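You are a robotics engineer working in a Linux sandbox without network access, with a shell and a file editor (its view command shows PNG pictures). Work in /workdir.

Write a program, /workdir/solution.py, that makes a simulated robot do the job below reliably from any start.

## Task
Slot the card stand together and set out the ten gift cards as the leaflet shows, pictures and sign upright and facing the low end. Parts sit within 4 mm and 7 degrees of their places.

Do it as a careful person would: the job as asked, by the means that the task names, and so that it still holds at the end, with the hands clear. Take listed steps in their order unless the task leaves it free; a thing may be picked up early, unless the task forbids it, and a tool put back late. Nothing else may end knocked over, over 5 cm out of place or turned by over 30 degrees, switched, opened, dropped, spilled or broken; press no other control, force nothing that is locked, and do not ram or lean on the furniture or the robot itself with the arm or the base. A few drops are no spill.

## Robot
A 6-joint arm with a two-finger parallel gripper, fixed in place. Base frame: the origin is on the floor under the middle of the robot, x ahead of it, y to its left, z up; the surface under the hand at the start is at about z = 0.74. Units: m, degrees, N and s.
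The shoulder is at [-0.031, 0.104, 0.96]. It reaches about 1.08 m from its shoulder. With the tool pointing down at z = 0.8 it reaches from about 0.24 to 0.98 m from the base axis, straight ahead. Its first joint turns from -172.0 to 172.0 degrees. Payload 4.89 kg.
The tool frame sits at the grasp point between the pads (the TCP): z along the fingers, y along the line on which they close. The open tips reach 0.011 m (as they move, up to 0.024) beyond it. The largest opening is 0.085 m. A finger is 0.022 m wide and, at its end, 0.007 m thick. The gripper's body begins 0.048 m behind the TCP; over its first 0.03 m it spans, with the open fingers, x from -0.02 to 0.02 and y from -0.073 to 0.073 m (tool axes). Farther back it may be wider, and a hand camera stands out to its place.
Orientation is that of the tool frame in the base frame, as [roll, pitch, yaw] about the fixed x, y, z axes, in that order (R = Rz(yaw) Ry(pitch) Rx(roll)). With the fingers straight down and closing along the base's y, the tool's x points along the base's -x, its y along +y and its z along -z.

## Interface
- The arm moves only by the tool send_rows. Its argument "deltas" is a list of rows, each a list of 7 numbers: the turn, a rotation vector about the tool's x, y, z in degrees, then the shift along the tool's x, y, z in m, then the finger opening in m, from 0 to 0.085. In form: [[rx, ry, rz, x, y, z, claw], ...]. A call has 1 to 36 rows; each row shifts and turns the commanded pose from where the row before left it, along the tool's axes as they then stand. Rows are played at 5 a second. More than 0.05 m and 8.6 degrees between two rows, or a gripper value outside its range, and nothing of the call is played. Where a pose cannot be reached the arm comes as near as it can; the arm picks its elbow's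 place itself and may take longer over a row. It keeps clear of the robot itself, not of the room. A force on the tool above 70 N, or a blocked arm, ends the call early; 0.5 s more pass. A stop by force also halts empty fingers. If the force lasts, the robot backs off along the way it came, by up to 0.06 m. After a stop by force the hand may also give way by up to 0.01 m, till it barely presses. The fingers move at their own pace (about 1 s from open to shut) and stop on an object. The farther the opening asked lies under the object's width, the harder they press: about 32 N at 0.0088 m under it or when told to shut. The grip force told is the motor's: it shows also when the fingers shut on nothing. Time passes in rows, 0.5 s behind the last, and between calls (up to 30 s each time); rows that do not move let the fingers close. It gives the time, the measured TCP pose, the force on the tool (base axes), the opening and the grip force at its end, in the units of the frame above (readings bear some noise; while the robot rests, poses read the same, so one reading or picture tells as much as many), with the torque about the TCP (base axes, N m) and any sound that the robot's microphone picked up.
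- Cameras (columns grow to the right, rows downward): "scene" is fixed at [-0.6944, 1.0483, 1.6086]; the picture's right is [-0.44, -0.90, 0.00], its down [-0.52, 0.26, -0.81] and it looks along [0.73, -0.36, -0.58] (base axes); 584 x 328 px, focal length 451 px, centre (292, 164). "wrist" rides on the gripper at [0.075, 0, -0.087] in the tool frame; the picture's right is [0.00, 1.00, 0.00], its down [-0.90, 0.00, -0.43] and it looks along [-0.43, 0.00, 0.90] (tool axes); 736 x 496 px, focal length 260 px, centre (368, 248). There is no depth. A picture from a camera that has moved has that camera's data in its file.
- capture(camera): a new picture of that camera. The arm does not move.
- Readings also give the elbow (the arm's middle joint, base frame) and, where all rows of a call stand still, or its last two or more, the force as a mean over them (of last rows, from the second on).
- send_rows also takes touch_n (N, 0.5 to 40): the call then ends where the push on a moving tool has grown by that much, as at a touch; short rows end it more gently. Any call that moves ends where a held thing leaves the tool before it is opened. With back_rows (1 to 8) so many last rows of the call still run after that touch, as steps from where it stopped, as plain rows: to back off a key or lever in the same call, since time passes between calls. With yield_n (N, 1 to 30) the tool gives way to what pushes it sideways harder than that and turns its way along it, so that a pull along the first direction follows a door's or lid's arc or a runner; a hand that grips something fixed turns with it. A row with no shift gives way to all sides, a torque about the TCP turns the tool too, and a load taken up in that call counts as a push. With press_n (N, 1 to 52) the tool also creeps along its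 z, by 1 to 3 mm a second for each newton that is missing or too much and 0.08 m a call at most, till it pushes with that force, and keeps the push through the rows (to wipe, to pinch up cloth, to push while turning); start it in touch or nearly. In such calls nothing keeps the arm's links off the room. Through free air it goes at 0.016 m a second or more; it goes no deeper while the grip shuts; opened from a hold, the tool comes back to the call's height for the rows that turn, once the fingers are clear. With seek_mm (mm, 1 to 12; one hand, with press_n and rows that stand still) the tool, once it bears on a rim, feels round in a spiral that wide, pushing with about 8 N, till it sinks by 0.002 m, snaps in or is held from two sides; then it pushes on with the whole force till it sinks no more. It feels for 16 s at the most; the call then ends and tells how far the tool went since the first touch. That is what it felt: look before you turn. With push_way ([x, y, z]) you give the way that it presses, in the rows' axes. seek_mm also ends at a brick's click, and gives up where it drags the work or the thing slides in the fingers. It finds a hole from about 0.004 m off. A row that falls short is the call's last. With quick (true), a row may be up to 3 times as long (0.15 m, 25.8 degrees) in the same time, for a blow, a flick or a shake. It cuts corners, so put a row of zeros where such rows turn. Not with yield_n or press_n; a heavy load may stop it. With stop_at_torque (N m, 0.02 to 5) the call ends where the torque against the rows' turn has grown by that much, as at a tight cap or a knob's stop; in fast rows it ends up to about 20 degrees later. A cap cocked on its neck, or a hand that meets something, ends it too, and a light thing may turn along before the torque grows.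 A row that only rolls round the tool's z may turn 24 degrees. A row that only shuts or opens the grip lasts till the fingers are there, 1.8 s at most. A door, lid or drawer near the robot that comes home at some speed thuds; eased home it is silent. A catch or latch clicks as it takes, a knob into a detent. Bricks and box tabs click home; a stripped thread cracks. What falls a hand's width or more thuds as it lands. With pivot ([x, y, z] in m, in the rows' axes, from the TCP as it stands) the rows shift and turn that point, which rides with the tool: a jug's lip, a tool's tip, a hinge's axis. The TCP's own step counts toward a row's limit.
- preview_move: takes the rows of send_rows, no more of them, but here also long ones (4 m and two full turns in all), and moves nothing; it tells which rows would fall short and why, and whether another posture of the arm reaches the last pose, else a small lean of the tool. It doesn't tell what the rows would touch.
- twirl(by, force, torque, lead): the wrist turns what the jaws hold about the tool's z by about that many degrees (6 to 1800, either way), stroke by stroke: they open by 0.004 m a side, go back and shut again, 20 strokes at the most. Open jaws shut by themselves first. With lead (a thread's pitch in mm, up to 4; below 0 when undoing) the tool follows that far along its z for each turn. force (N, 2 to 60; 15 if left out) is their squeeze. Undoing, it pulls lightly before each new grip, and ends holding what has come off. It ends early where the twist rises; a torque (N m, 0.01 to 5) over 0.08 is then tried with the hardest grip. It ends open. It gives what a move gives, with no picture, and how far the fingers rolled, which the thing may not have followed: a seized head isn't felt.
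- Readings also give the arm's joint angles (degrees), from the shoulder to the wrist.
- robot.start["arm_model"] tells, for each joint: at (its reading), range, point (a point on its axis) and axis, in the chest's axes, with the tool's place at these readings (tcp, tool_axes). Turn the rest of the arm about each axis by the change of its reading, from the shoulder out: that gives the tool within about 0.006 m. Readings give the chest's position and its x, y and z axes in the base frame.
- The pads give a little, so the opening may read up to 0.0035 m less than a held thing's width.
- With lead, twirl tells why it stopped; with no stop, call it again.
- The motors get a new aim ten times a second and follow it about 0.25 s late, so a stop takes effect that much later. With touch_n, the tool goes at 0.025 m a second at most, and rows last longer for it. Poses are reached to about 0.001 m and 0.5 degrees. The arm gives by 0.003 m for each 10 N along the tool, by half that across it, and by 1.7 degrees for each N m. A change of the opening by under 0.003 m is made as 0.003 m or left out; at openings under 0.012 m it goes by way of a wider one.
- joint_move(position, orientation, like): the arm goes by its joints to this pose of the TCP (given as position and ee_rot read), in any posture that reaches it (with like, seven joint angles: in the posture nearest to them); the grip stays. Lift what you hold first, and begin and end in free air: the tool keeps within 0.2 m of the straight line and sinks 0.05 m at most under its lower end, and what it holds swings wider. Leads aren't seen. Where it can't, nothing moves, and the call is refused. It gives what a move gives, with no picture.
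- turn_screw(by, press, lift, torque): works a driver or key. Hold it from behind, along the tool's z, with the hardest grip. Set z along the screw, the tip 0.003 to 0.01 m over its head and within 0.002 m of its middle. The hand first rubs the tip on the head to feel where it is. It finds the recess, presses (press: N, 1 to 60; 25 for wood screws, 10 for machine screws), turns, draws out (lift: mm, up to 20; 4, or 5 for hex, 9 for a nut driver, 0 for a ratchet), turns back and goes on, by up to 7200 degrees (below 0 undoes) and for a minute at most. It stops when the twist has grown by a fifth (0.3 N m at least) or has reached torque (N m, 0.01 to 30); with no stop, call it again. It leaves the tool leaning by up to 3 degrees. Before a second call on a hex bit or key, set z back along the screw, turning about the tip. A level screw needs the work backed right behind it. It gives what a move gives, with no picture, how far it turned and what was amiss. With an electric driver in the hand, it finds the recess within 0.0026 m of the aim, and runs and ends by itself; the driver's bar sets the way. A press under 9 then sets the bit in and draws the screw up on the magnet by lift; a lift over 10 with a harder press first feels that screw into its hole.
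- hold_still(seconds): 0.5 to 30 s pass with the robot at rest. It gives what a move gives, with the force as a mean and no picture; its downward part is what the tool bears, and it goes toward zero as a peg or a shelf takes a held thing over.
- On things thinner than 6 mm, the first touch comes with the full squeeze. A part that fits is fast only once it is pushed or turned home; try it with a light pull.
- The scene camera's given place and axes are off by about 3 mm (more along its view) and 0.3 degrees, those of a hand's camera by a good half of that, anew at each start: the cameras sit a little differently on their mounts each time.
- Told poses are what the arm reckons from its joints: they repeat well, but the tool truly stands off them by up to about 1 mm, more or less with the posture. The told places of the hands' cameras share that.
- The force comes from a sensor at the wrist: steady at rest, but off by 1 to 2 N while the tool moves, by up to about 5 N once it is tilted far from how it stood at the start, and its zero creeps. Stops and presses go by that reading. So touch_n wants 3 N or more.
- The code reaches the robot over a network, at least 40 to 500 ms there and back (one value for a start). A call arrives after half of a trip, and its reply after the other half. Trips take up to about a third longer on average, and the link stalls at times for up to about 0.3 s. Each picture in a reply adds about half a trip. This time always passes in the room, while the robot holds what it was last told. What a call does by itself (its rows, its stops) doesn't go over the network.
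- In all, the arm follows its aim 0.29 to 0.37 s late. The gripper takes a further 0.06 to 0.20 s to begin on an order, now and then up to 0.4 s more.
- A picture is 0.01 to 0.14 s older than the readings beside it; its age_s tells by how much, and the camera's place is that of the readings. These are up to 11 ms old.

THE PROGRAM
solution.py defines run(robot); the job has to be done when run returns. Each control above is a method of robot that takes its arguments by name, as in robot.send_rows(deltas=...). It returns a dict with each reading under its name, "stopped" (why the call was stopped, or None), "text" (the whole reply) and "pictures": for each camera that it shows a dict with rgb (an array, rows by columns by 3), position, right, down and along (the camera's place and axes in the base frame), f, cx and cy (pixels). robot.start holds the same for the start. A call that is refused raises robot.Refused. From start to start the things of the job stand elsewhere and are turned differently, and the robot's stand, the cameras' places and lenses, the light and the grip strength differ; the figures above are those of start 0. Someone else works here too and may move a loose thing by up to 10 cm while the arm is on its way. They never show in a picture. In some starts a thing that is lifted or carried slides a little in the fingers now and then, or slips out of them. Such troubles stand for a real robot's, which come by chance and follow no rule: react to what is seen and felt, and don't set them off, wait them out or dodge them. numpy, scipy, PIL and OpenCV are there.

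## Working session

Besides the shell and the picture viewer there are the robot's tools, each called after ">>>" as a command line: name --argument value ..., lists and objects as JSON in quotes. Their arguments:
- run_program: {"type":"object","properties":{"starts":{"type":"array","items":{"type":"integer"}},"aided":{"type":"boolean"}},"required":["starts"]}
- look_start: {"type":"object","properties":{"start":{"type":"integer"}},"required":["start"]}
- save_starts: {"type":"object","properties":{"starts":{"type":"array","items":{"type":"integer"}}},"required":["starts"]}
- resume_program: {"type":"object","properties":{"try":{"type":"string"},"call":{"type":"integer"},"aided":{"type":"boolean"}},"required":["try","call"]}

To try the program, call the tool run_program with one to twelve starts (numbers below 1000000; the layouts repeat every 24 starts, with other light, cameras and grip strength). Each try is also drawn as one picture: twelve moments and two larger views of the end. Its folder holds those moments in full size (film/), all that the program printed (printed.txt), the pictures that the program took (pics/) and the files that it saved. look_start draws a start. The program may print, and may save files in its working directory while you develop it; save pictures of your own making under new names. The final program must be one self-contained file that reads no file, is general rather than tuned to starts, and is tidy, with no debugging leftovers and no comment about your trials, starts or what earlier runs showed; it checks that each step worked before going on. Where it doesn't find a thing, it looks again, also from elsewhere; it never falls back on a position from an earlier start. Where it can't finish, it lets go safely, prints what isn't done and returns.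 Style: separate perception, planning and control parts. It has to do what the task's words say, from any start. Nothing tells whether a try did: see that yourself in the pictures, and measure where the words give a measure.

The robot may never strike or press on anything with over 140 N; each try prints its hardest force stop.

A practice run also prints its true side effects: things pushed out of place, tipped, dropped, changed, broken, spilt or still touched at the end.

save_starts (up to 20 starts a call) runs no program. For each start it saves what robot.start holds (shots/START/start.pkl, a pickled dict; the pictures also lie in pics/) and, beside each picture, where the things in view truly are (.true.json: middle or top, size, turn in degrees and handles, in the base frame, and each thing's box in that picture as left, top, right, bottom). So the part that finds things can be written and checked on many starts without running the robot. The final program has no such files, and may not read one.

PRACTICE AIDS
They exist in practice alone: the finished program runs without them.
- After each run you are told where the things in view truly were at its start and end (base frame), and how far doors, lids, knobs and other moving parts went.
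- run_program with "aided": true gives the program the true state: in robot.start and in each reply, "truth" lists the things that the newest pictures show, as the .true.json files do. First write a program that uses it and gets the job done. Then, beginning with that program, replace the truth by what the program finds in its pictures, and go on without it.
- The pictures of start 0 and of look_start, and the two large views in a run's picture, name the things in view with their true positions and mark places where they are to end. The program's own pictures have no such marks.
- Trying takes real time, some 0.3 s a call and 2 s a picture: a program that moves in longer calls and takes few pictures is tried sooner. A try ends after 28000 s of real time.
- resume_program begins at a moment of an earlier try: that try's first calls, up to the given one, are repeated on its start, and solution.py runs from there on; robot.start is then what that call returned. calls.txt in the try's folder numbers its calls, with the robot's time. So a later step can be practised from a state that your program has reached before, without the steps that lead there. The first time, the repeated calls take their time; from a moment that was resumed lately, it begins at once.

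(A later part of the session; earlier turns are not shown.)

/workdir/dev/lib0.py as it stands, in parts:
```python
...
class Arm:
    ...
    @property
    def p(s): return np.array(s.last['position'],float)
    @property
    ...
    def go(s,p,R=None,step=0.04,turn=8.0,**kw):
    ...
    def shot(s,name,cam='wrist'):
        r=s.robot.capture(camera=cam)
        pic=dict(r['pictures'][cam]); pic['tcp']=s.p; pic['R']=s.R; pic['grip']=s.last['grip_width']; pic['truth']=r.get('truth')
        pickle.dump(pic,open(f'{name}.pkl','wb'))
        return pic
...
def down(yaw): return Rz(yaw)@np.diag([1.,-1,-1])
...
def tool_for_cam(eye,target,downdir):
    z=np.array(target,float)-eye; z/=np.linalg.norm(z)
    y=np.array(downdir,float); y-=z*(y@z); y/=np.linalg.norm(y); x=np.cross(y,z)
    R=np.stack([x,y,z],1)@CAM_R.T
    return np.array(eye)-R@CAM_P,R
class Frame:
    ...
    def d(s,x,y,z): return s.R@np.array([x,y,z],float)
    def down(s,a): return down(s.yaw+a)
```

View /workdir/view/a.png

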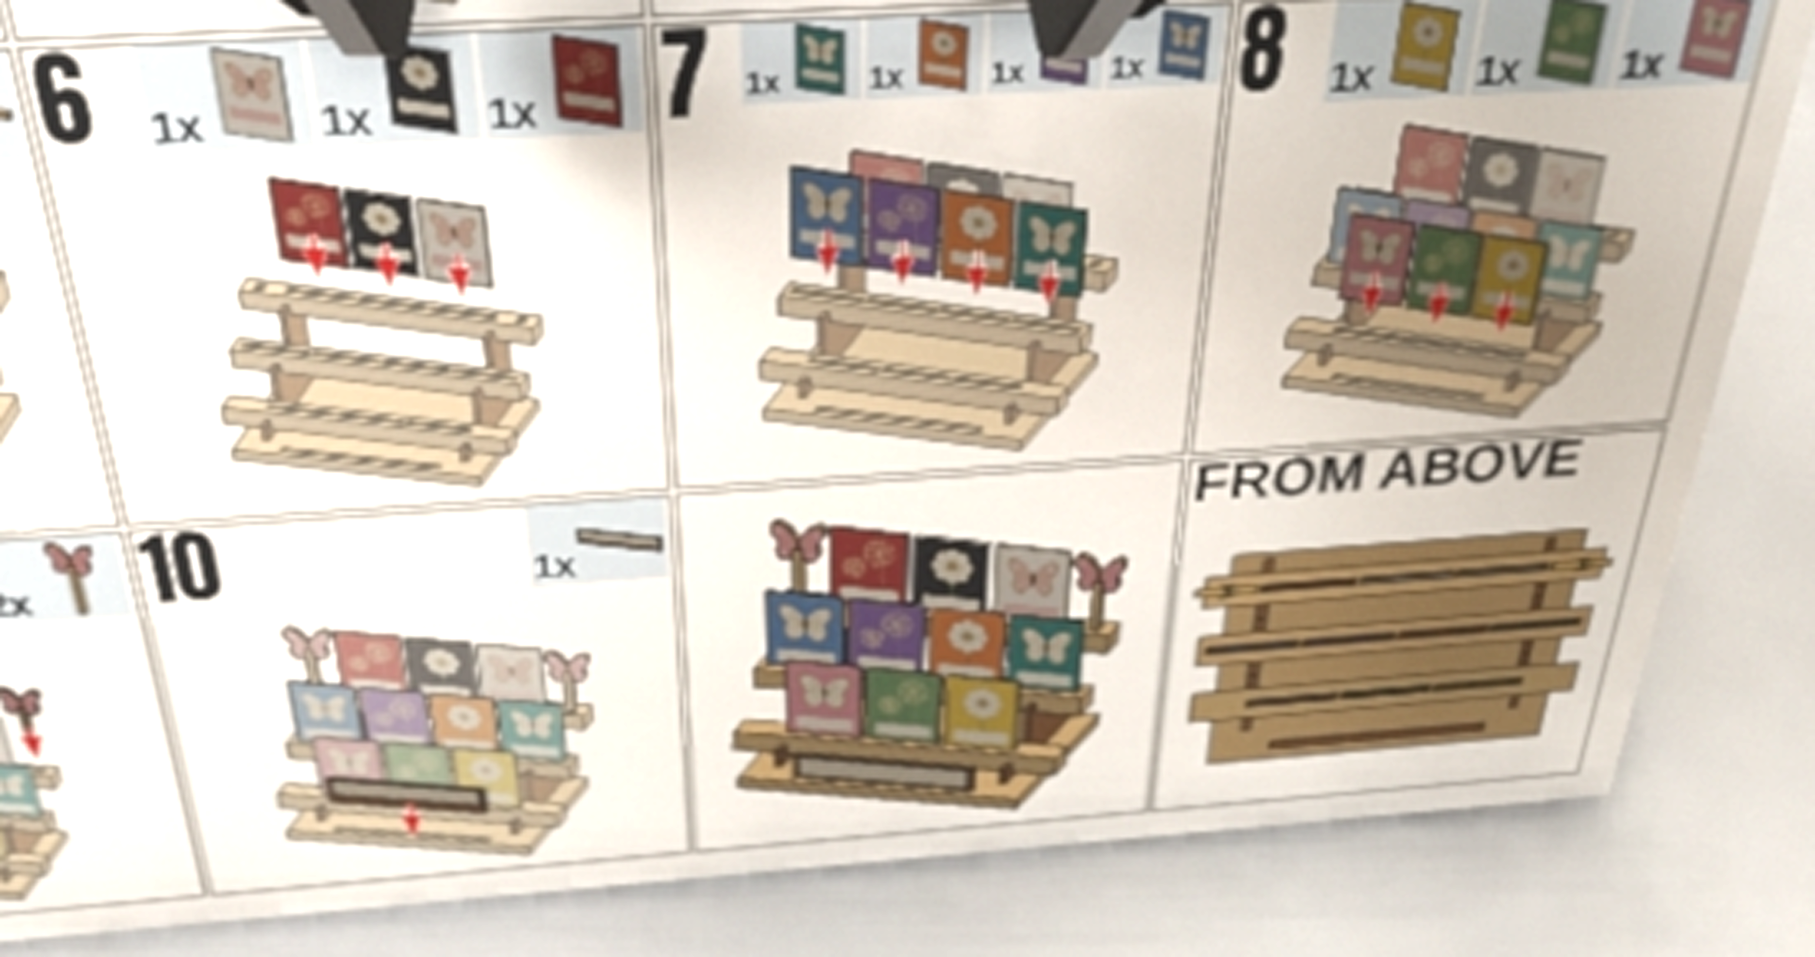

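```bash
cd /workdir; cat dev/lib0.py > solution.py; cat >> solution.py <<'E'
def run(robot):
    a=Arm(robot); F=Frame((0.034,0.692),-45)
    k=[0]
    def snap():
        a.last=robot.send_rows(deltas=[[0,0,0,0,0,0,a.claw]]*2)
        a.shot(f'v{k[0]:02d}'); k[0]+=1
    def at(x,y,z,yaw):
        a.go(F.p(x,y,z),F.down(yaw)); snap()
    def view(eye,tgt,dd):
        p,R=tool_for_cam(F.p(*eye),F.p(*tgt),F.d(*dd)); a.go(p,R); snap()
    # overview
    at(240,200,1020,-90); at(500,200,1000,-90); at(0,200,1000,-90)
    # base
    at(240,230,900,-90); at(160,230,830,-90); at(320,230,830,-90); at(240,150,900,-90)
    at(240,170,920,0); at(180,170,900,0); at(240,170,920,180); at(300,170,900,180)
    # rails
    at(490,200,900,-90); at(490,100,830,-90); at(490,280,850,-90); at(490,170,830,-90)
    at(490,170,900,-90); at(490,120,880,0); at(440,40,830,0); at(440,200,830,0);  at(440,120,920,0); at(530,120,900,180); at(600,60,850,180); at(600,60,920,180)
    at(600,220,920,180); at(560,220,900,0); at(600,260,900,-90)
    at(480,100,1000,-90)
    # sides from the front
    view((323,-120,900),(323,16,830),(0,0,1)); view((323,-110,840),(323,16,815),(0,0,1)); view((147,-110,840),(147,16,815),(0,0,1)); view((235,-120,920),(235,16,830),(0,0,1))
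    view((0,-120,930),(0,0,830),(0,0,1)); view((-50,-110,850),(-50,0,810),(0,0,1))
    a.go(F.p(-50,0,1000),F.down(-90))
    at(-50,120,920,-90); at(-50,220,920,-90); at(-50,120,920,0); at(-50,120,920,180); at(0,0,900,180); at(0,0,900,0)
    a.go(F.p(240,100,1020),F.down(-90))
E
```

```text
(no output)
```

>>> run_program --starts '[0]' --aided true

```text
start 0: the program ran to its end; ended at 176 s after 119 calls; force stops 0; side effects: none; picture: runs/005_start0/film.png
truly, at the start (base frame, m): stepped side middle [0.15, 0.6, 0.814], turned -135.0 degrees; stepped side middle [0.274, 0.475, 0.814], turned 45.0 degrees; three slot rail middle [0.467, 0.431, 0.765], turned 45.0 degrees; four slot rail middle [0.507, 0.391, 0.765], turned 45.0 degrees; socket rail middle [0.428, 0.47, 0.765], turned 45.0 degrees; pink gift card middle [0.095, 0.894, 0.802], turned -45.0 degrees; green gift card middle [0.078, 0.736, 0.802], turned -45.0 degrees; yellow gift card middle [0.139, 0.938, 0.802], turned -45.0 degrees; blue gift card middle [0.034, 0.692, 0.802], turned -45.0 degrees; purple gift card middle [0.051, 0.85, 0.802], turned -45.0 degrees; orange gift card middle [0.21, 0.867, 0.802], turned -45.0 degrees; teal gift card middle [-0.036, 0.763, 0.802], turned -45.0 degrees; red gift card middle [0.166, 0.823, 0.802], turned -45.0 degrees; black gift card middle [0.007, 0.806, 0.802], turned -45.0 degrees; white gift card middle [0.122, 0.78, 0.802], turned -45.0 degrees; stand sign middle [0.504, 0.306, 0.775], turned -135.0 degrees
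truly, at the end (base frame, m): stepped side middle [0.157, 0.608, 0.813], turned -135.0 degrees; stepped side middle [0.282, 0.482, 0.813], turned 45.0 degrees; three slot rail middle [0.467, 0.431, 0.765], turned 45.0 degrees; four slot rail middle [0.507, 0.391, 0.765], turned 45.0 degrees; socket rail middle [0.458, 0.473, 0.765], turned 45.0 degrees; pink gift card middle [0.095, 0.894, 0.802], turned -45.0 degrees; green gift card middle [0.078, 0.736, 0.802], turned -45.0 degrees; yellow gift card middle [0.139, 0.938, 0.802], turned -45.0 degrees; blue gift card middle [0.031, 0.69, 0.803], turned -45.0 degrees; purple gift card middle [0.051, 0.851, 0.802], turned -45.0 degrees; orange gift card middle [0.21, 0.867, 0.802], turned -45.0 degrees; teal gift card middle [-0.036, 0.764, 0.802], turned -45.0 degrees; red gift card middle [0.166, 0.824, 0.802], turned -45.0 degrees; black gift card middle [0.007, 0.807, 0.802], turned -45.0 degrees; white gift card middle [0.122, 0.78, 0.802], turned -45.0 degrees; stand sign middle [0.504, 0.306, 0.775], turned -135.0 degrees
  61.3] deg [-4.900e-01 -6.000e-02  1.046e+02] j [35.0, 19.6, 0.0, 102.4, 122.2, 90.3, -175.4] t 94.2 F [0.2, -0.1, -0.4]
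go err mm [-45.9 129.3  -8.9] deg [-4.900e-01 -6.000e-02  1.046e+02] j [35.1, 19.6, 0.0, 102.4, 122.2, 90.3, -175.3] t 97.3 F [0.5, 0.2, -0.3]
go err mm [-158.6   17.2   -9.2] deg [-4.900e-01 -6.000e-02  1.046e+02] j [35.1, 19.7, 0.0, 102.3, 122.2, 90.3, -175.3] t 100.6 F [0.4, -0.1, 0.0]
go err mm [ 0.4  0.  -0.1] deg [-0.2  0.1 -0.2] j [29.6, 32.8, 0.0, 83.8, 116.4, 90.2, -105.6] t 105.6 F [0.2, -0.6, 0.3]
go err mm [-0.1  0.3  0.5] deg [-0.2  0.3  0. ] j [27.3, 38.4, 0.0, 74.2, 112.3, 89.9, -17.7] t 111.0 F [-0.4, -0.4, 0.2]
go err mm [-1.3  0.7 -1.2] deg [ 0.4 -0.2  0.3] j [34.5, 11.8, 0.0, 98.5, 110.6, 90.3, -10.2] t 115.3 F [0.2, -0.9, -0.3]
go err mm [-1.  -0.1  1.5] deg [-0.08 -0.13  0.16] j [53.9, 14.8, 0.0, 142.4, 194.3, 95.4, 7.3] t 119.7 F [-0.8, -1.2, -1.3]
go err mm [ 0.8  0.7 -0.3] deg [ 0.1   0.08 -0.  ] j [54.8, 35.7, 0.0, 144.1, 232.6, 98.0, 5.9] t 123.2 F [-0.8, -1.3, -1.0]
go err mm [-1.  -0.9 -0.3] deg [ 0.12 -0.02 -0.06] j [80.2, 37.9, 0.0, 126.0, 211.6, 117.7, 22.8] t 127.3 F [-1.3, -1.6, -1.3]
go err mm [ 0.1  0.7 -0.6] deg [-0.35 -0.19 -0.09] j [66.0, 15.1, 0.0, 132.0, 176.8, 100.4, 18.0] t 131.0 F [-0.7, -0.8, -1.1]
go err mm [ 0.1  0.1 -0.3] deg [ 0.3 -0.   0. ] j [87.7, 30.3, 0.0, 100.6, 149.5, 106.8, 40.0] t 135.3 F [0.0, -1.1, -0.1]
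go err mm [-0.5 -2.8  9.8] deg [ 0.15 -0.58  0.35] j [94.4, 43.0, 0.0, 98.2, 174.2, 122.7, 39.8] t 138.9 F [-0.6, -15.4, 20.1]
go err mm [ 3.2  3.9 -9.2] deg [-0.   0.5 -0. ] j [83.9, 34.1, 0.0, 67.4, 101.1, 89.6, 38.9] t 143.4 F [0.7, -0.6, -0.6]
go err mm [-0.7  0.2 -1.4] deg [-0.   0.7  0. ] j [78.8, 48.8, 0.0, 52.7, 101.0, 89.6, 33.8] t 145.3 F [0.2, 0.1, 0.1]
go err mm [0.3 0.1 0.8] deg [-0.2  0.1  0. ] j [75.2, 65.5, 0.0, 20.6, 86.1, 89.8, 30.2] t 148.9 F [0.5, -0.3, 0.0]
go err mm [0.4 0.1 0.8] deg [ 0.1 -0.2 -0.5] j [78.8, 48.2, 0.0, 53.6, 102.0, 89.9, -56.7] t 154.3 F [0.3, -0.3, 0.0]
go err mm [-0.5  0.6  0.4] deg [-0.29  0.07 60.8 ] j [79.0, 48.4, 0.0, 53.4, 102.0, 90.2, -175.3] t 160.5 F [0.7, -0.5, 0.1]
go err mm [ 48.2 119.6  20.2] deg [-0.69 -0.28 60.4 ] j [79.1, 48.3, 0.0, 53.5, 101.9, 90.7, -175.5] t 163.8 F [1.3, 0.1, 0.0]
go err mm [-0.9 -0.3 -0.1] deg [-0.1 -0.1  0.2] j [81.0, 32.6, 0.0, 84.1, 116.7, 89.9, -53.8] t 170.0 F [0.7, -0.1, 0.4]
go err mm [ 0.3 -0.6 -0.7] deg [-0.1  0.2  0. ] j [57.7, 18.9, 0.0, 86.0, 104.7, 89.8, 12.7] t 175.4 F [0.4, -0.4, -0.4]
```

```bash
cd /workdir; cat -n runs/005_start0/printed.txt | cut -c1-170; cat > dev/mont.py <<'E'
import pickle,cv2,numpy as np,sys
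D=sys.argv[1]; names=sys.argv[2].split(','); cols=int(sys.argv[3]) if len(sys.argv)>3 else 3
sc=float(sys.argv[4]) if len(sys.argv)>4 else 1
ims=[]
for n in names:
    im=pickle.load(open(f'{D}/{n}.pkl','rb'))['rgb'][...,::-1].copy()
    if sc!=1: im=cv2.resize(im,None,fx=sc,fy=sc,interpolation=cv2.INTER_AREA if sc<1 else cv2.INTER_CUBIC)
    cv2.putText(im,n,(5,25),0,0.8,(0,0,255),2); ims.append(im)
while len(ims)%cols: ims.append(ims[0]*0)
cv2.imwrite('/workdir/view/m.png',np.vstack([np.hstack(ims[i:i+cols]) for i in range(0,len(ims),cols)]))
E
python3 dev/mont.py runs/005_start0 v00,v01,v02,v03,v04,v05,v06,v07,v08,v11,v12,v13 3 0.85
```

```text
     1	go err mm [ 0.1  0.5 -0.6] deg [-0.2  0.1  0. ] j [56.0, 31.6, 0.0, 67.2, 98.8, 89.8, 11.0] t 2.4 F [0.4, -0.4, -0.9]
     2	go err mm [ 0.4 -0.2  1.3] deg [ 0.3  0.1 -0. ] j [34.2, 24.9, 0.0, 80.1, 105.1, 90.3, -10.7] t 7.0 F [-0.1, -0.5, -0.5]
     3	go err mm [-1.1 -0.5  1.6] deg [-0.1 -0.   0.1] j [73.0, 52.8, 0.0, 33.3, 86.2, 89.9, 28.1] t 12.7 F [0.7, 0.1, -0.1]
     4	go err mm [ 0.9  0.7 -0.1] deg [-0.3 -0.   0.1] j [55.5, 40.1, 0.0, 71.3, 111.5, 89.7, 10.6] t 17.0 F [-0.1, 0.3, 0.2]
     5	go err mm [-0.5  0.3  0.2] deg [ 0.4 -0.2 -0.4] j [61.7, 48.4, 0.0, 67.4, 115.9, 90.4, 16.3] t 20.7 F [0.3, -1.1, -0.6]
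     6	go err mm [ 0.5 -0.8  0. ] deg [-0.   0.1  0.1] j [49.3, 41.3, 0.0, 80.6, 121.8, 90.0, 4.4] t 24.8 F [-0.2, -0.5, -0.9]
     7	go err mm [ 0.  -0.2  0. ] deg [0.2 0.  0.1] j [56.9, 30.7, 0.0, 87.3, 117.9, 90.2, 12.0] t 28.6 F [0.6, -0.5, -0.4]
     8	go err mm [-0.4 -0.2  0.6] deg [-0.1 -0.2 -0. ] j [56.5, 31.7, 0.0, 82.3, 113.9, 89.8, -78.6] t 34.1 F [0.0, -1.0, -0.1]
     9	go err mm [-0.1  0.3 -0.7] deg [-0.1 -0.1  0.1] j [61.4, 36.1, 0.0, 78.2, 114.3, 89.9, -73.6] t 37.6 F [0.6, 0.2, 0.1]
    10	go err mm [0.1 0.5 0.1] deg [-0.2 -0.4 -0.2] j [56.7, 31.7, 0.0, 82.2, 114.1, 90.4, 101.5] t 45.1 F [0.0, 0.1, -0.3]
    11	go err mm [-0.4 -0.4  0.5] deg [-0.1  0.2  0.1] j [51.4, 30.2, 0.0, 88.0, 118.3, 89.8, 96.5] t 48.6 F [-0.5, -0.1, -0.3]
    12	go err mm [ 1.  -0.3 -0.3] deg [-0.  -0.1 -0.2] j [34.9, 30.0, 0.0, 88.3, 118.4, 90.0, -10.2] t 54.0 F [0.1, -0.2, -1.0]
    13	go err mm [-0.1 -0.4  0.5] deg [-0.1 -0.2 -0.1] j [33.1, 24.3, 0.0, 110.3, 134.7, 89.8, -12.0] t 58.0 F [0.3, -0.3, 0.1]
    14	go err mm [ 0.  -0.  -0.5] deg [-0.1  0.2 -0.1] j [36.0, 43.1, 0.0, 73.9, 116.9, 89.9, -9.1] t 62.0 F [0.4, -0.9, -0.5]
    15	go err mm [-0.6 -0.   0.2] deg [ 0.3 -0.1  0.3] j [34.7, 31.8, 0.0, 97.8, 129.7, 90.3, -10.0] t 65.6 F [1.1, -0.2, -0.1]
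    16	go err mm [-0.5  0.2  0.2] deg [-0.1  0.1 -0.2] j [34.5, 26.4, 0.0, 93.9, 120.2, 89.9, -10.7] t 69.1 F [0.7, -0.9, -1.2]
    17	go err mm [ 0.9  0.4 -0.8] deg [0.3 0.  0.3] j [33.6, 22.1, 0.0, 104.3, 126.8, 90.0, -101.1] t 74.5 F [0.4, -0.7, 0.1]
    18	go err mm [-0.3 -0.2  0.7] deg [ 0.   0.3 -0.1] j [37.6, 18.5, 0.0, 119.4, 137.8, 90.3, -97.4] t 78.1 F [1.2, -0.9, -0.6]
    19	go err mm [-0.9  0.5 -0.3] deg [-0.3 -0.3 -0.1] j [39.3, 35.5, 0.0, 91.1, 126.2, 89.7, -95.8] t 82.2 F [0.5, -0.5, -0.2]
    20	go err mm [-0.3 -0.5  0. ] deg [ 0.2  0.1 -0. ] j [38.5, 19.3, 0.0, 101.2, 120.7, 90.1, -96.5] t 86.0 F [0.3, -0.3, -0.3]
    21	go err mm [-37.8  37.1  11.3] deg [ -0.39  -0.13 104.5 ] j [35.0, 19.6, 0.0, 102.4, 122.2, 90.3, -175.5] t 91.0 F [0.2, -0.1, -0.4]
    22	go err mm [-44.9 129.1  61.3] deg [-4.900e-01 -6.000e-02  1.046e+02] j [35.0, 19.6, 0.0, 102.4, 122.2, 90.3, -175.4] t 94.2 F [0.2, -0.1, -0.4]
    23	go err mm [-45.9 129.3  -8.9] deg [-4.900e-01 -6.000e-02  1.046e+02] j [35.1, 19.6, 0.0, 102.4, 122.2, 90.3, -175.3] t 97.3 F [0.5, 0.2, -0.3]
    24	go err mm [-158.6   17.2   -9.2] deg [-4.900e-01 -6.000e-02  1.046e+02] j [35.1, 19.7, 0.0, 102.3, 122.2, 90.3, -175.3] t 100.6 F [0.4, -0.1, 0.0]
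    25	go err mm [ 0.4  0.  -0.1] deg [-0.2  0.1 -0.2] j [29.6, 32.8, 0.0, 83.8, 116.4, 90.2, -105.6] t 105.6 F [0.2, -0.6, 0.3]
    26	go err mm [-0.1  0.3  0.5] deg [-0.2  0.3  0. ] j [27.3, 38.4, 0.0, 74.2, 112.3, 89.9, -17.7] t 111.0 F [-0.4, -0.4, 0.2]
    27	go err mm [-1.3  0.7 -1.2] deg [ 0.4 -0.2  0.3] j [34.5, 11.8, 0.0, 98.5, 110.6, 90.3, -10.2] t 115.3 F [0.2, -0.9, -0.3]
    28	go err mm [-1.  -0.1  1.5] deg [-0.08 -0.13  0.16] j [53.9, 14.8, 0.0, 142.4, 194.3, 95.4, 7.3] t 119.7 F [-0.8, -1.2, -1.3]
    29	go err mm [ 0.8  0.7 -0.3] deg [ 0.1   0.08 -0.  ] j [54.8, 35.7, 0.0, 144.1, 232.6, 98.0, 5.9] t 123.2 F [-0.8, -1.3, -1.0]
    30	go err mm [-1.  -0.9 -0.3] deg [ 0.12 -0.02 -0.06] j [80.2, 37.9, 0.0, 126.0, 211.6, 117.7, 22.8] t 127.3 F [-1.3, -1.6, -1.3]
    31	go err mm [ 0.1  0.7 -0.6] deg [-0.35 -0.19 -0.09] j [66.0, 15.1, 0.0, 132.0, 176.8, 100.4, 18.0] t 131.0 F [-0.7, -0.8, -1.1]
    32	go err mm [ 0.1  0.1 -0.3] deg [ 0.3 -0.   0. ] j [87.7, 30.3, 0.0, 100.6, 149.5, 106.8, 40.0] t 135.3 F [0.0, -1.1, -0.1]
    33	go err mm [-0.5 -2.8  9.8] deg [ 0.15 -0.58  0.35] j [94.4, 43.0, 0.0, 98.2, 174.2, 122.7, 39.8] t 138.9 F [-0.6, -15.4, 20.1]
    34	go err mm [ 3.2  3.9 -9.2] deg [-0.   0.5 -0. ] j [83.9, 34.1, 0.0, 67.4, 101.1, 89.6, 38.9] t 143.4 F [0.7, -0.6, -0.6]
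    35	go err mm [-0.7  0.2 -1.4] deg [-0.   0.7  0. ] j [78.8, 48.8, 0.0, 52.7, 101.0, 89.6, 33.8] t 145.3 F [0.2, 0.1, 0.1]
    36	go err mm [0.3 0.1 0.8] deg [-0.2  0.1  0. ] j [75.2, 65.5, 0.0, 20.6, 86.1, 89.8, 30.2] t 148.9 F [0.5, -0.3, 0.0]
    37	go err mm [0.4 0.1 0.8] deg [ 0.1 -0.2 -0.5] j [78.8, 48.2, 0.0, 53.6, 102.0, 89.9, -56.7] t 154.3 F [0.3, -0.3, 0.0]
    38	go err mm [-0.5  0.6  0.4] deg [-0.29  0.07 60.8 ] j [79.0, 48.4, 0.0, 53.4, 102.0, 90.2, -175.3] t 160.5 F [0.7, -0.5, 0.1]
    39	go err mm [ 48.2 119.6  20.2] deg [-0.69 -0.28 60.4 ] j [79.1, 48.3, 0.0, 53.5, 101.9, 90.7, -175.5] t 163.8 F [1.3, 0.1, 0.0]
    40	go err mm [-0.9 -0.3 -0.1] deg [-0.1 -0.1  0.2] j [81.0, 32.6, 0.0, 84.1, 116.7, 89.9, -53.8] t 170.0 F [0.7, -0.1, 0.4]
    41	go err mm [ 0.3 -0.6 -0.7] deg [-0.1  0.2  0. ] j [57.7, 18.9, 0.0, 86.0, 104.7, 89.8, 12.7] t 175.4 F [0.4, -0.4, -0.4]
```

View /workdir/view/m.png

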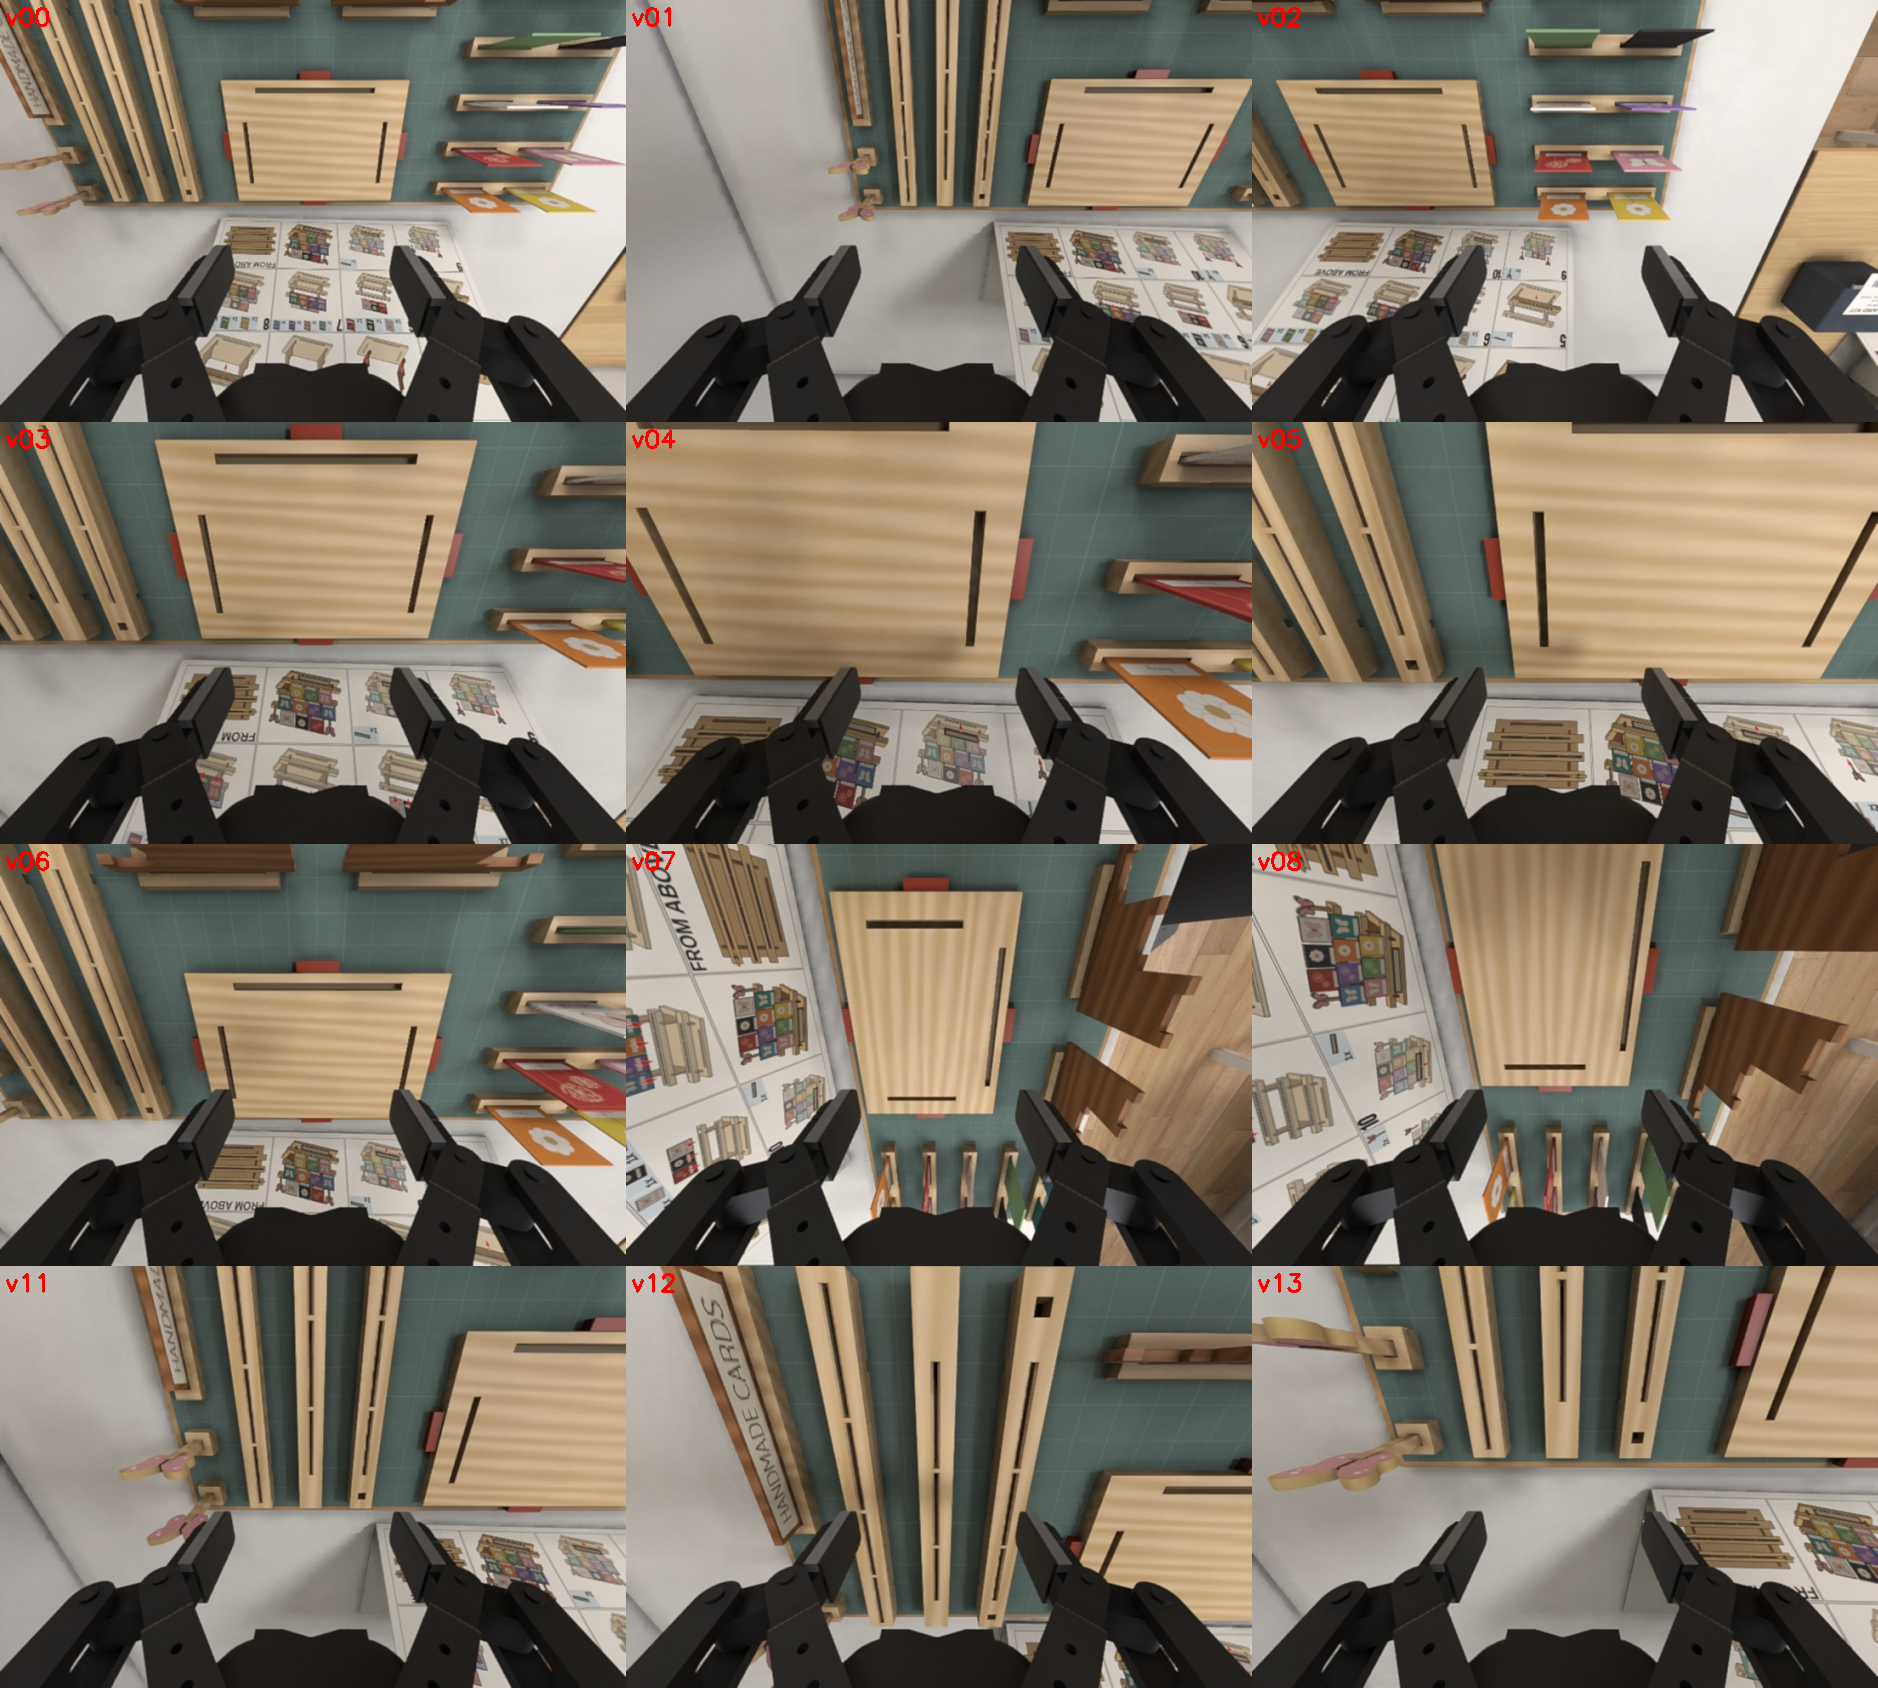

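```bash
cd /workdir; python3 dev/mont.py runs/005_start0 v16,v17,v18,v24,v25,v26,v27,v28,v29,v31,v32,v35 3 0.85
```

```text
(no output)
```

View /workdir/view/m.png

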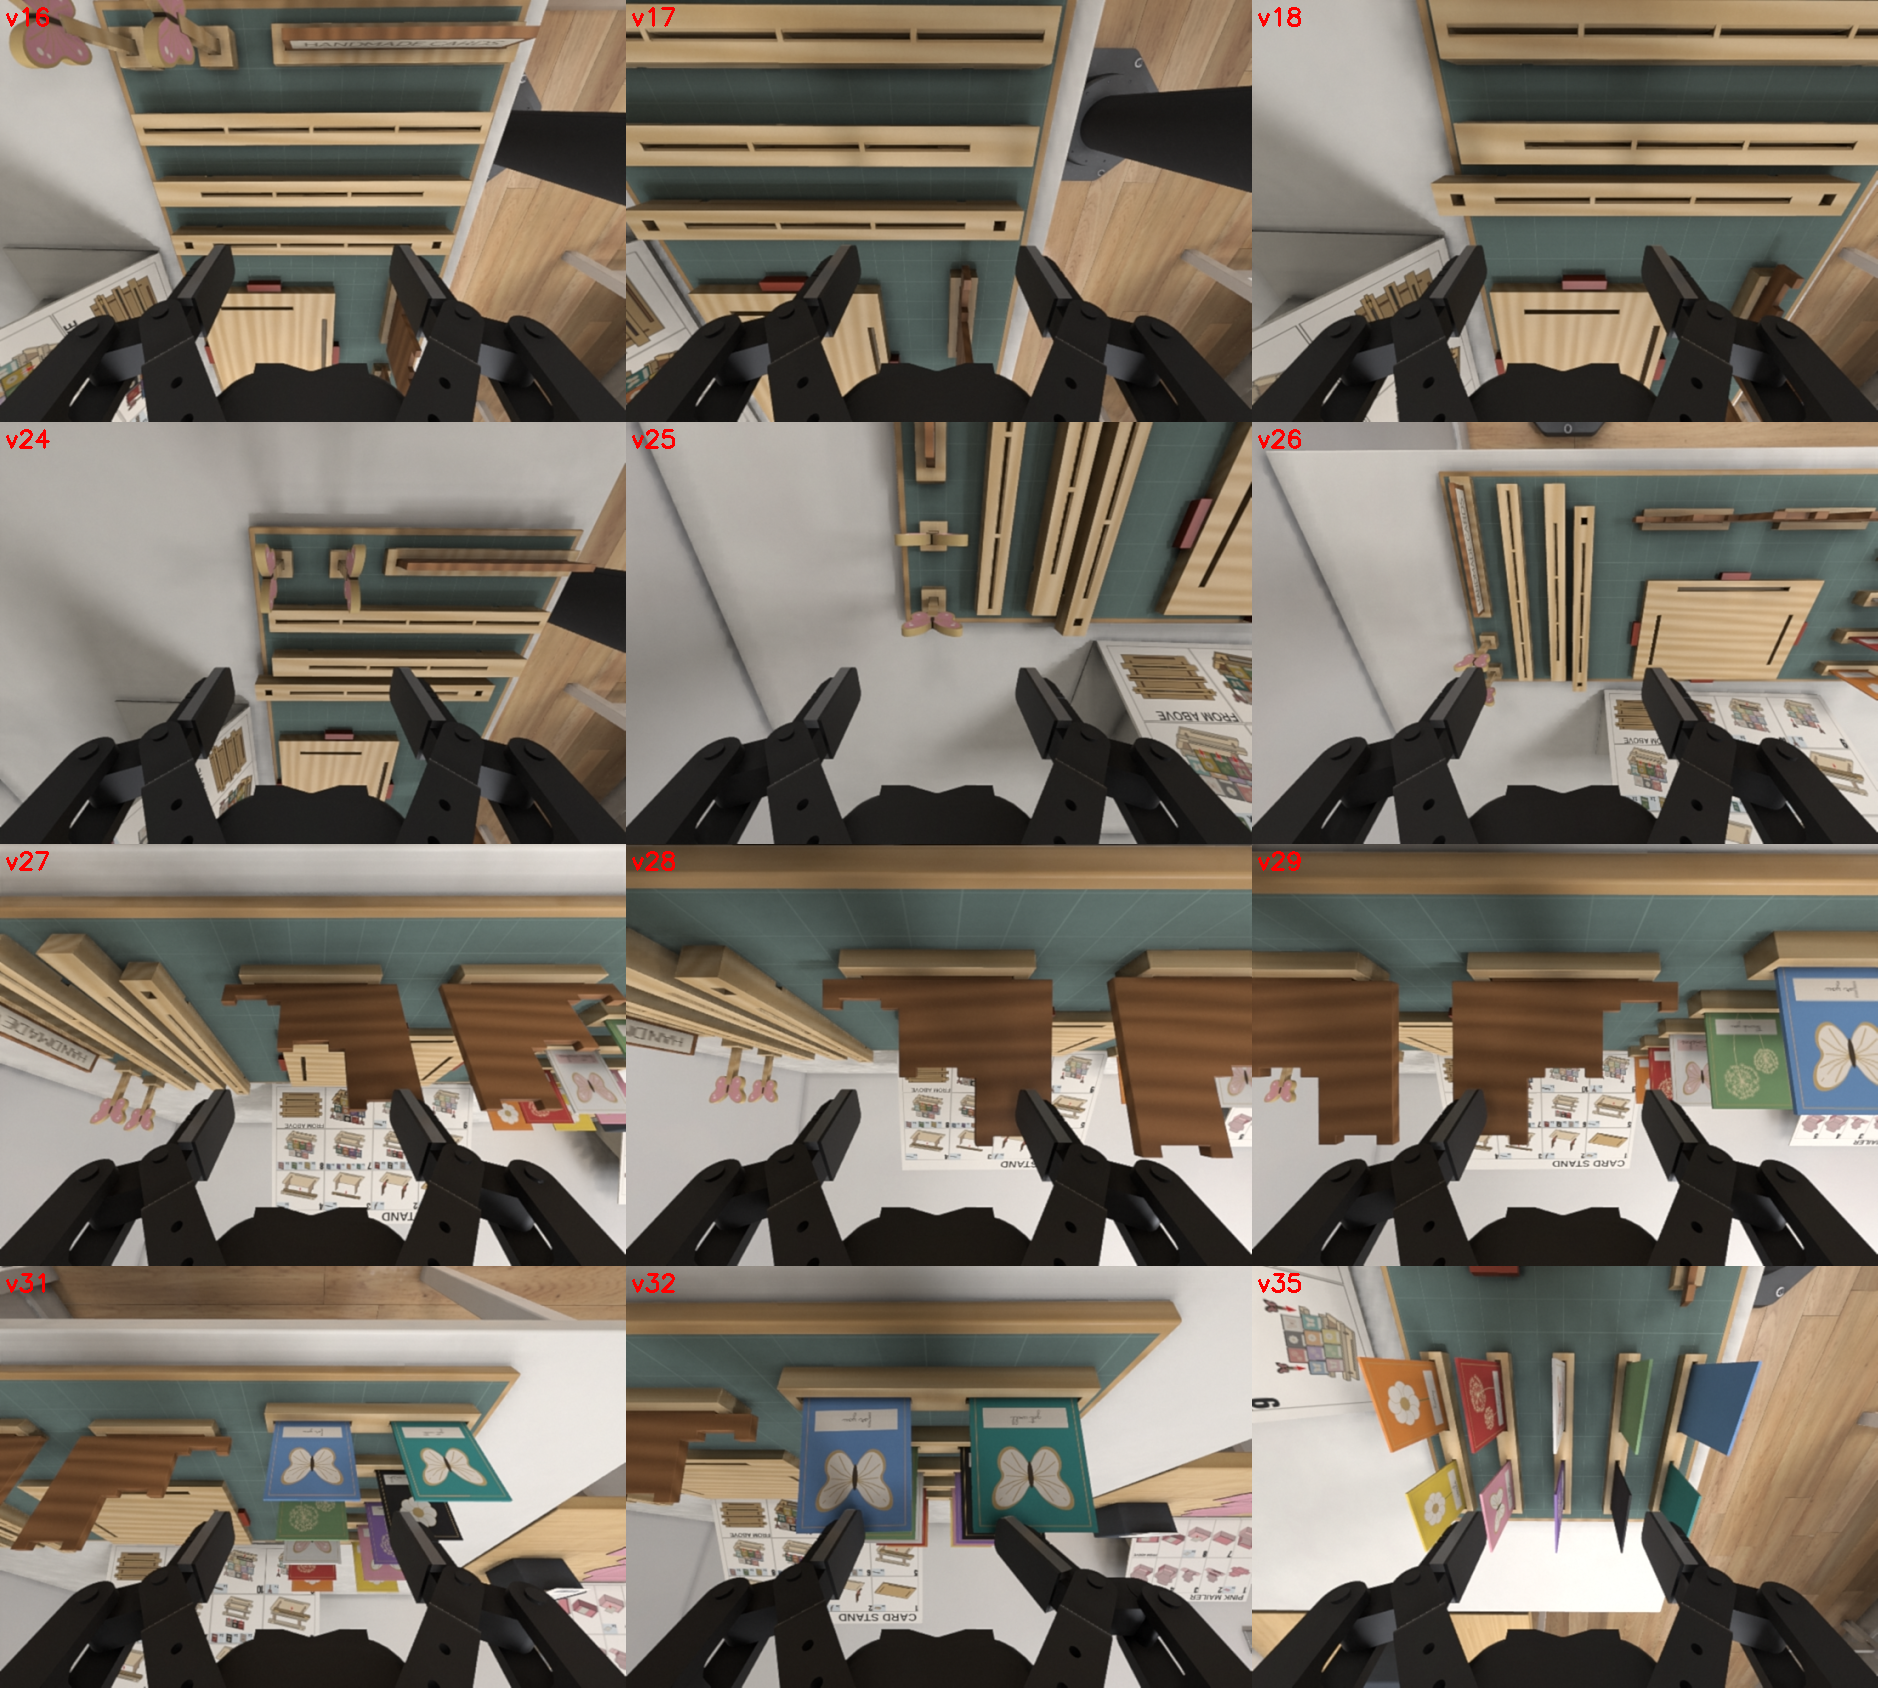

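```bash
cd /workdir; cat > dev/tools.py <<'E'
import pickle,cv2,numpy as np
from scipy.spatial.transform import Rotation as Rot
def load(D,n): return pickle.load(open(f'/workdir/runs/{D}/{n}.pkl','rb'))
def Rz(a): return Rot.from_euler('z',a,degrees=True).as_matrix()
O0=np.array([0.0343,0.692,0]); R0=Rz(-45)
def camF(p,O=O0,R=R0):
    "camera in tray frame, mm"
    C=R.T@(np.array(p['position'])-O)*1000
    M=R.T@np.stack([p['right'],p['down'],p['along']],1)
    return C,M
def proj(p,P,cam=None):
    C,M=cam or camF(p); q=(P-C)@M
    return np.stack([p['f']*q[...,0]/q[...,2]+p['cx'],p['f']*q[...,1]/q[...,2]+p['cy']],-1)
def ortho(p,o,u,v,ur,vr,s=6,cam=None,grid=10,gain=1.2):
    U,V=np.meshgrid(np.arange(ur[0],ur[1],1/s),np.arange(vr[1],vr[0],-1/s))
    P=np.array(o,float)+U[...,None]*np.array(u)+V[...,None]*np.array(v)
    q=(proj(p,P,cam)-0.5).astype(np.float32)
    im=cv2.convertScaleAbs(cv2.remap(p['rgb'][...,::-1].copy(),q[...,0],q[...,1],cv2.INTER_CUBIC),alpha=gain)
    if grid:
        ov=im.copy()
        for a in range(int(np.ceil(ur[0]/grid))*grid,int(ur[1]),grid):
            x=int((a-ur[0])*s); cv2.line(ov,(x,0),(x,im.shape[0]),(255,255,0),1); cv2.putText(im,str(a),(x+2,12),0,0.4,(0,0,255),1);cv2.putText(ov,str(a),(x+2,12),0,0.4,(0,0,255),1)
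        for a in range(int(np.ceil(vr[0]/grid))*grid,int(vr[1]),grid):
            y=int((vr[1]-a)*s); cv2.line(ov,(0,y),(im.shape[1],y),(255,255,0),1); cv2.putText(im,str(a),(2,y-2),0,0.4,(0,0,255),1);cv2.putText(ov,str(a),(2,y-2),0,0.4,(0,0,255),1)
        im=cv2.addWeighted(im,0.7,ov,0.3,0)
    return im
E
cd dev; python3 -c "
from tools import *
D='005_start0'
a=ortho(load(D,'v28'),(323,13.5,0),(1,0,0),(0,0,1),(-85,85),(745,880),6)
b=ortho(load(D,'v29'),(147,13.5,0),(1,0,0),(0,0,1),(-85,85),(745,880),6)
cv2.imwrite('../view/a.png',np.hstack([a,b]))
a=ortho(load(D,'v03'),(0,0,767),(1,0,0),(0,1,0),(100,400),(80,290),4)
b=ortho(load(D,'v16'),(0,0,775),(0,1,0),(-1,0,0),(-30,270),(-630,-410),4)
cv2.imwrite('../view/b.png',np.vstack([a,b]))
"
```

```text
(no output)
```

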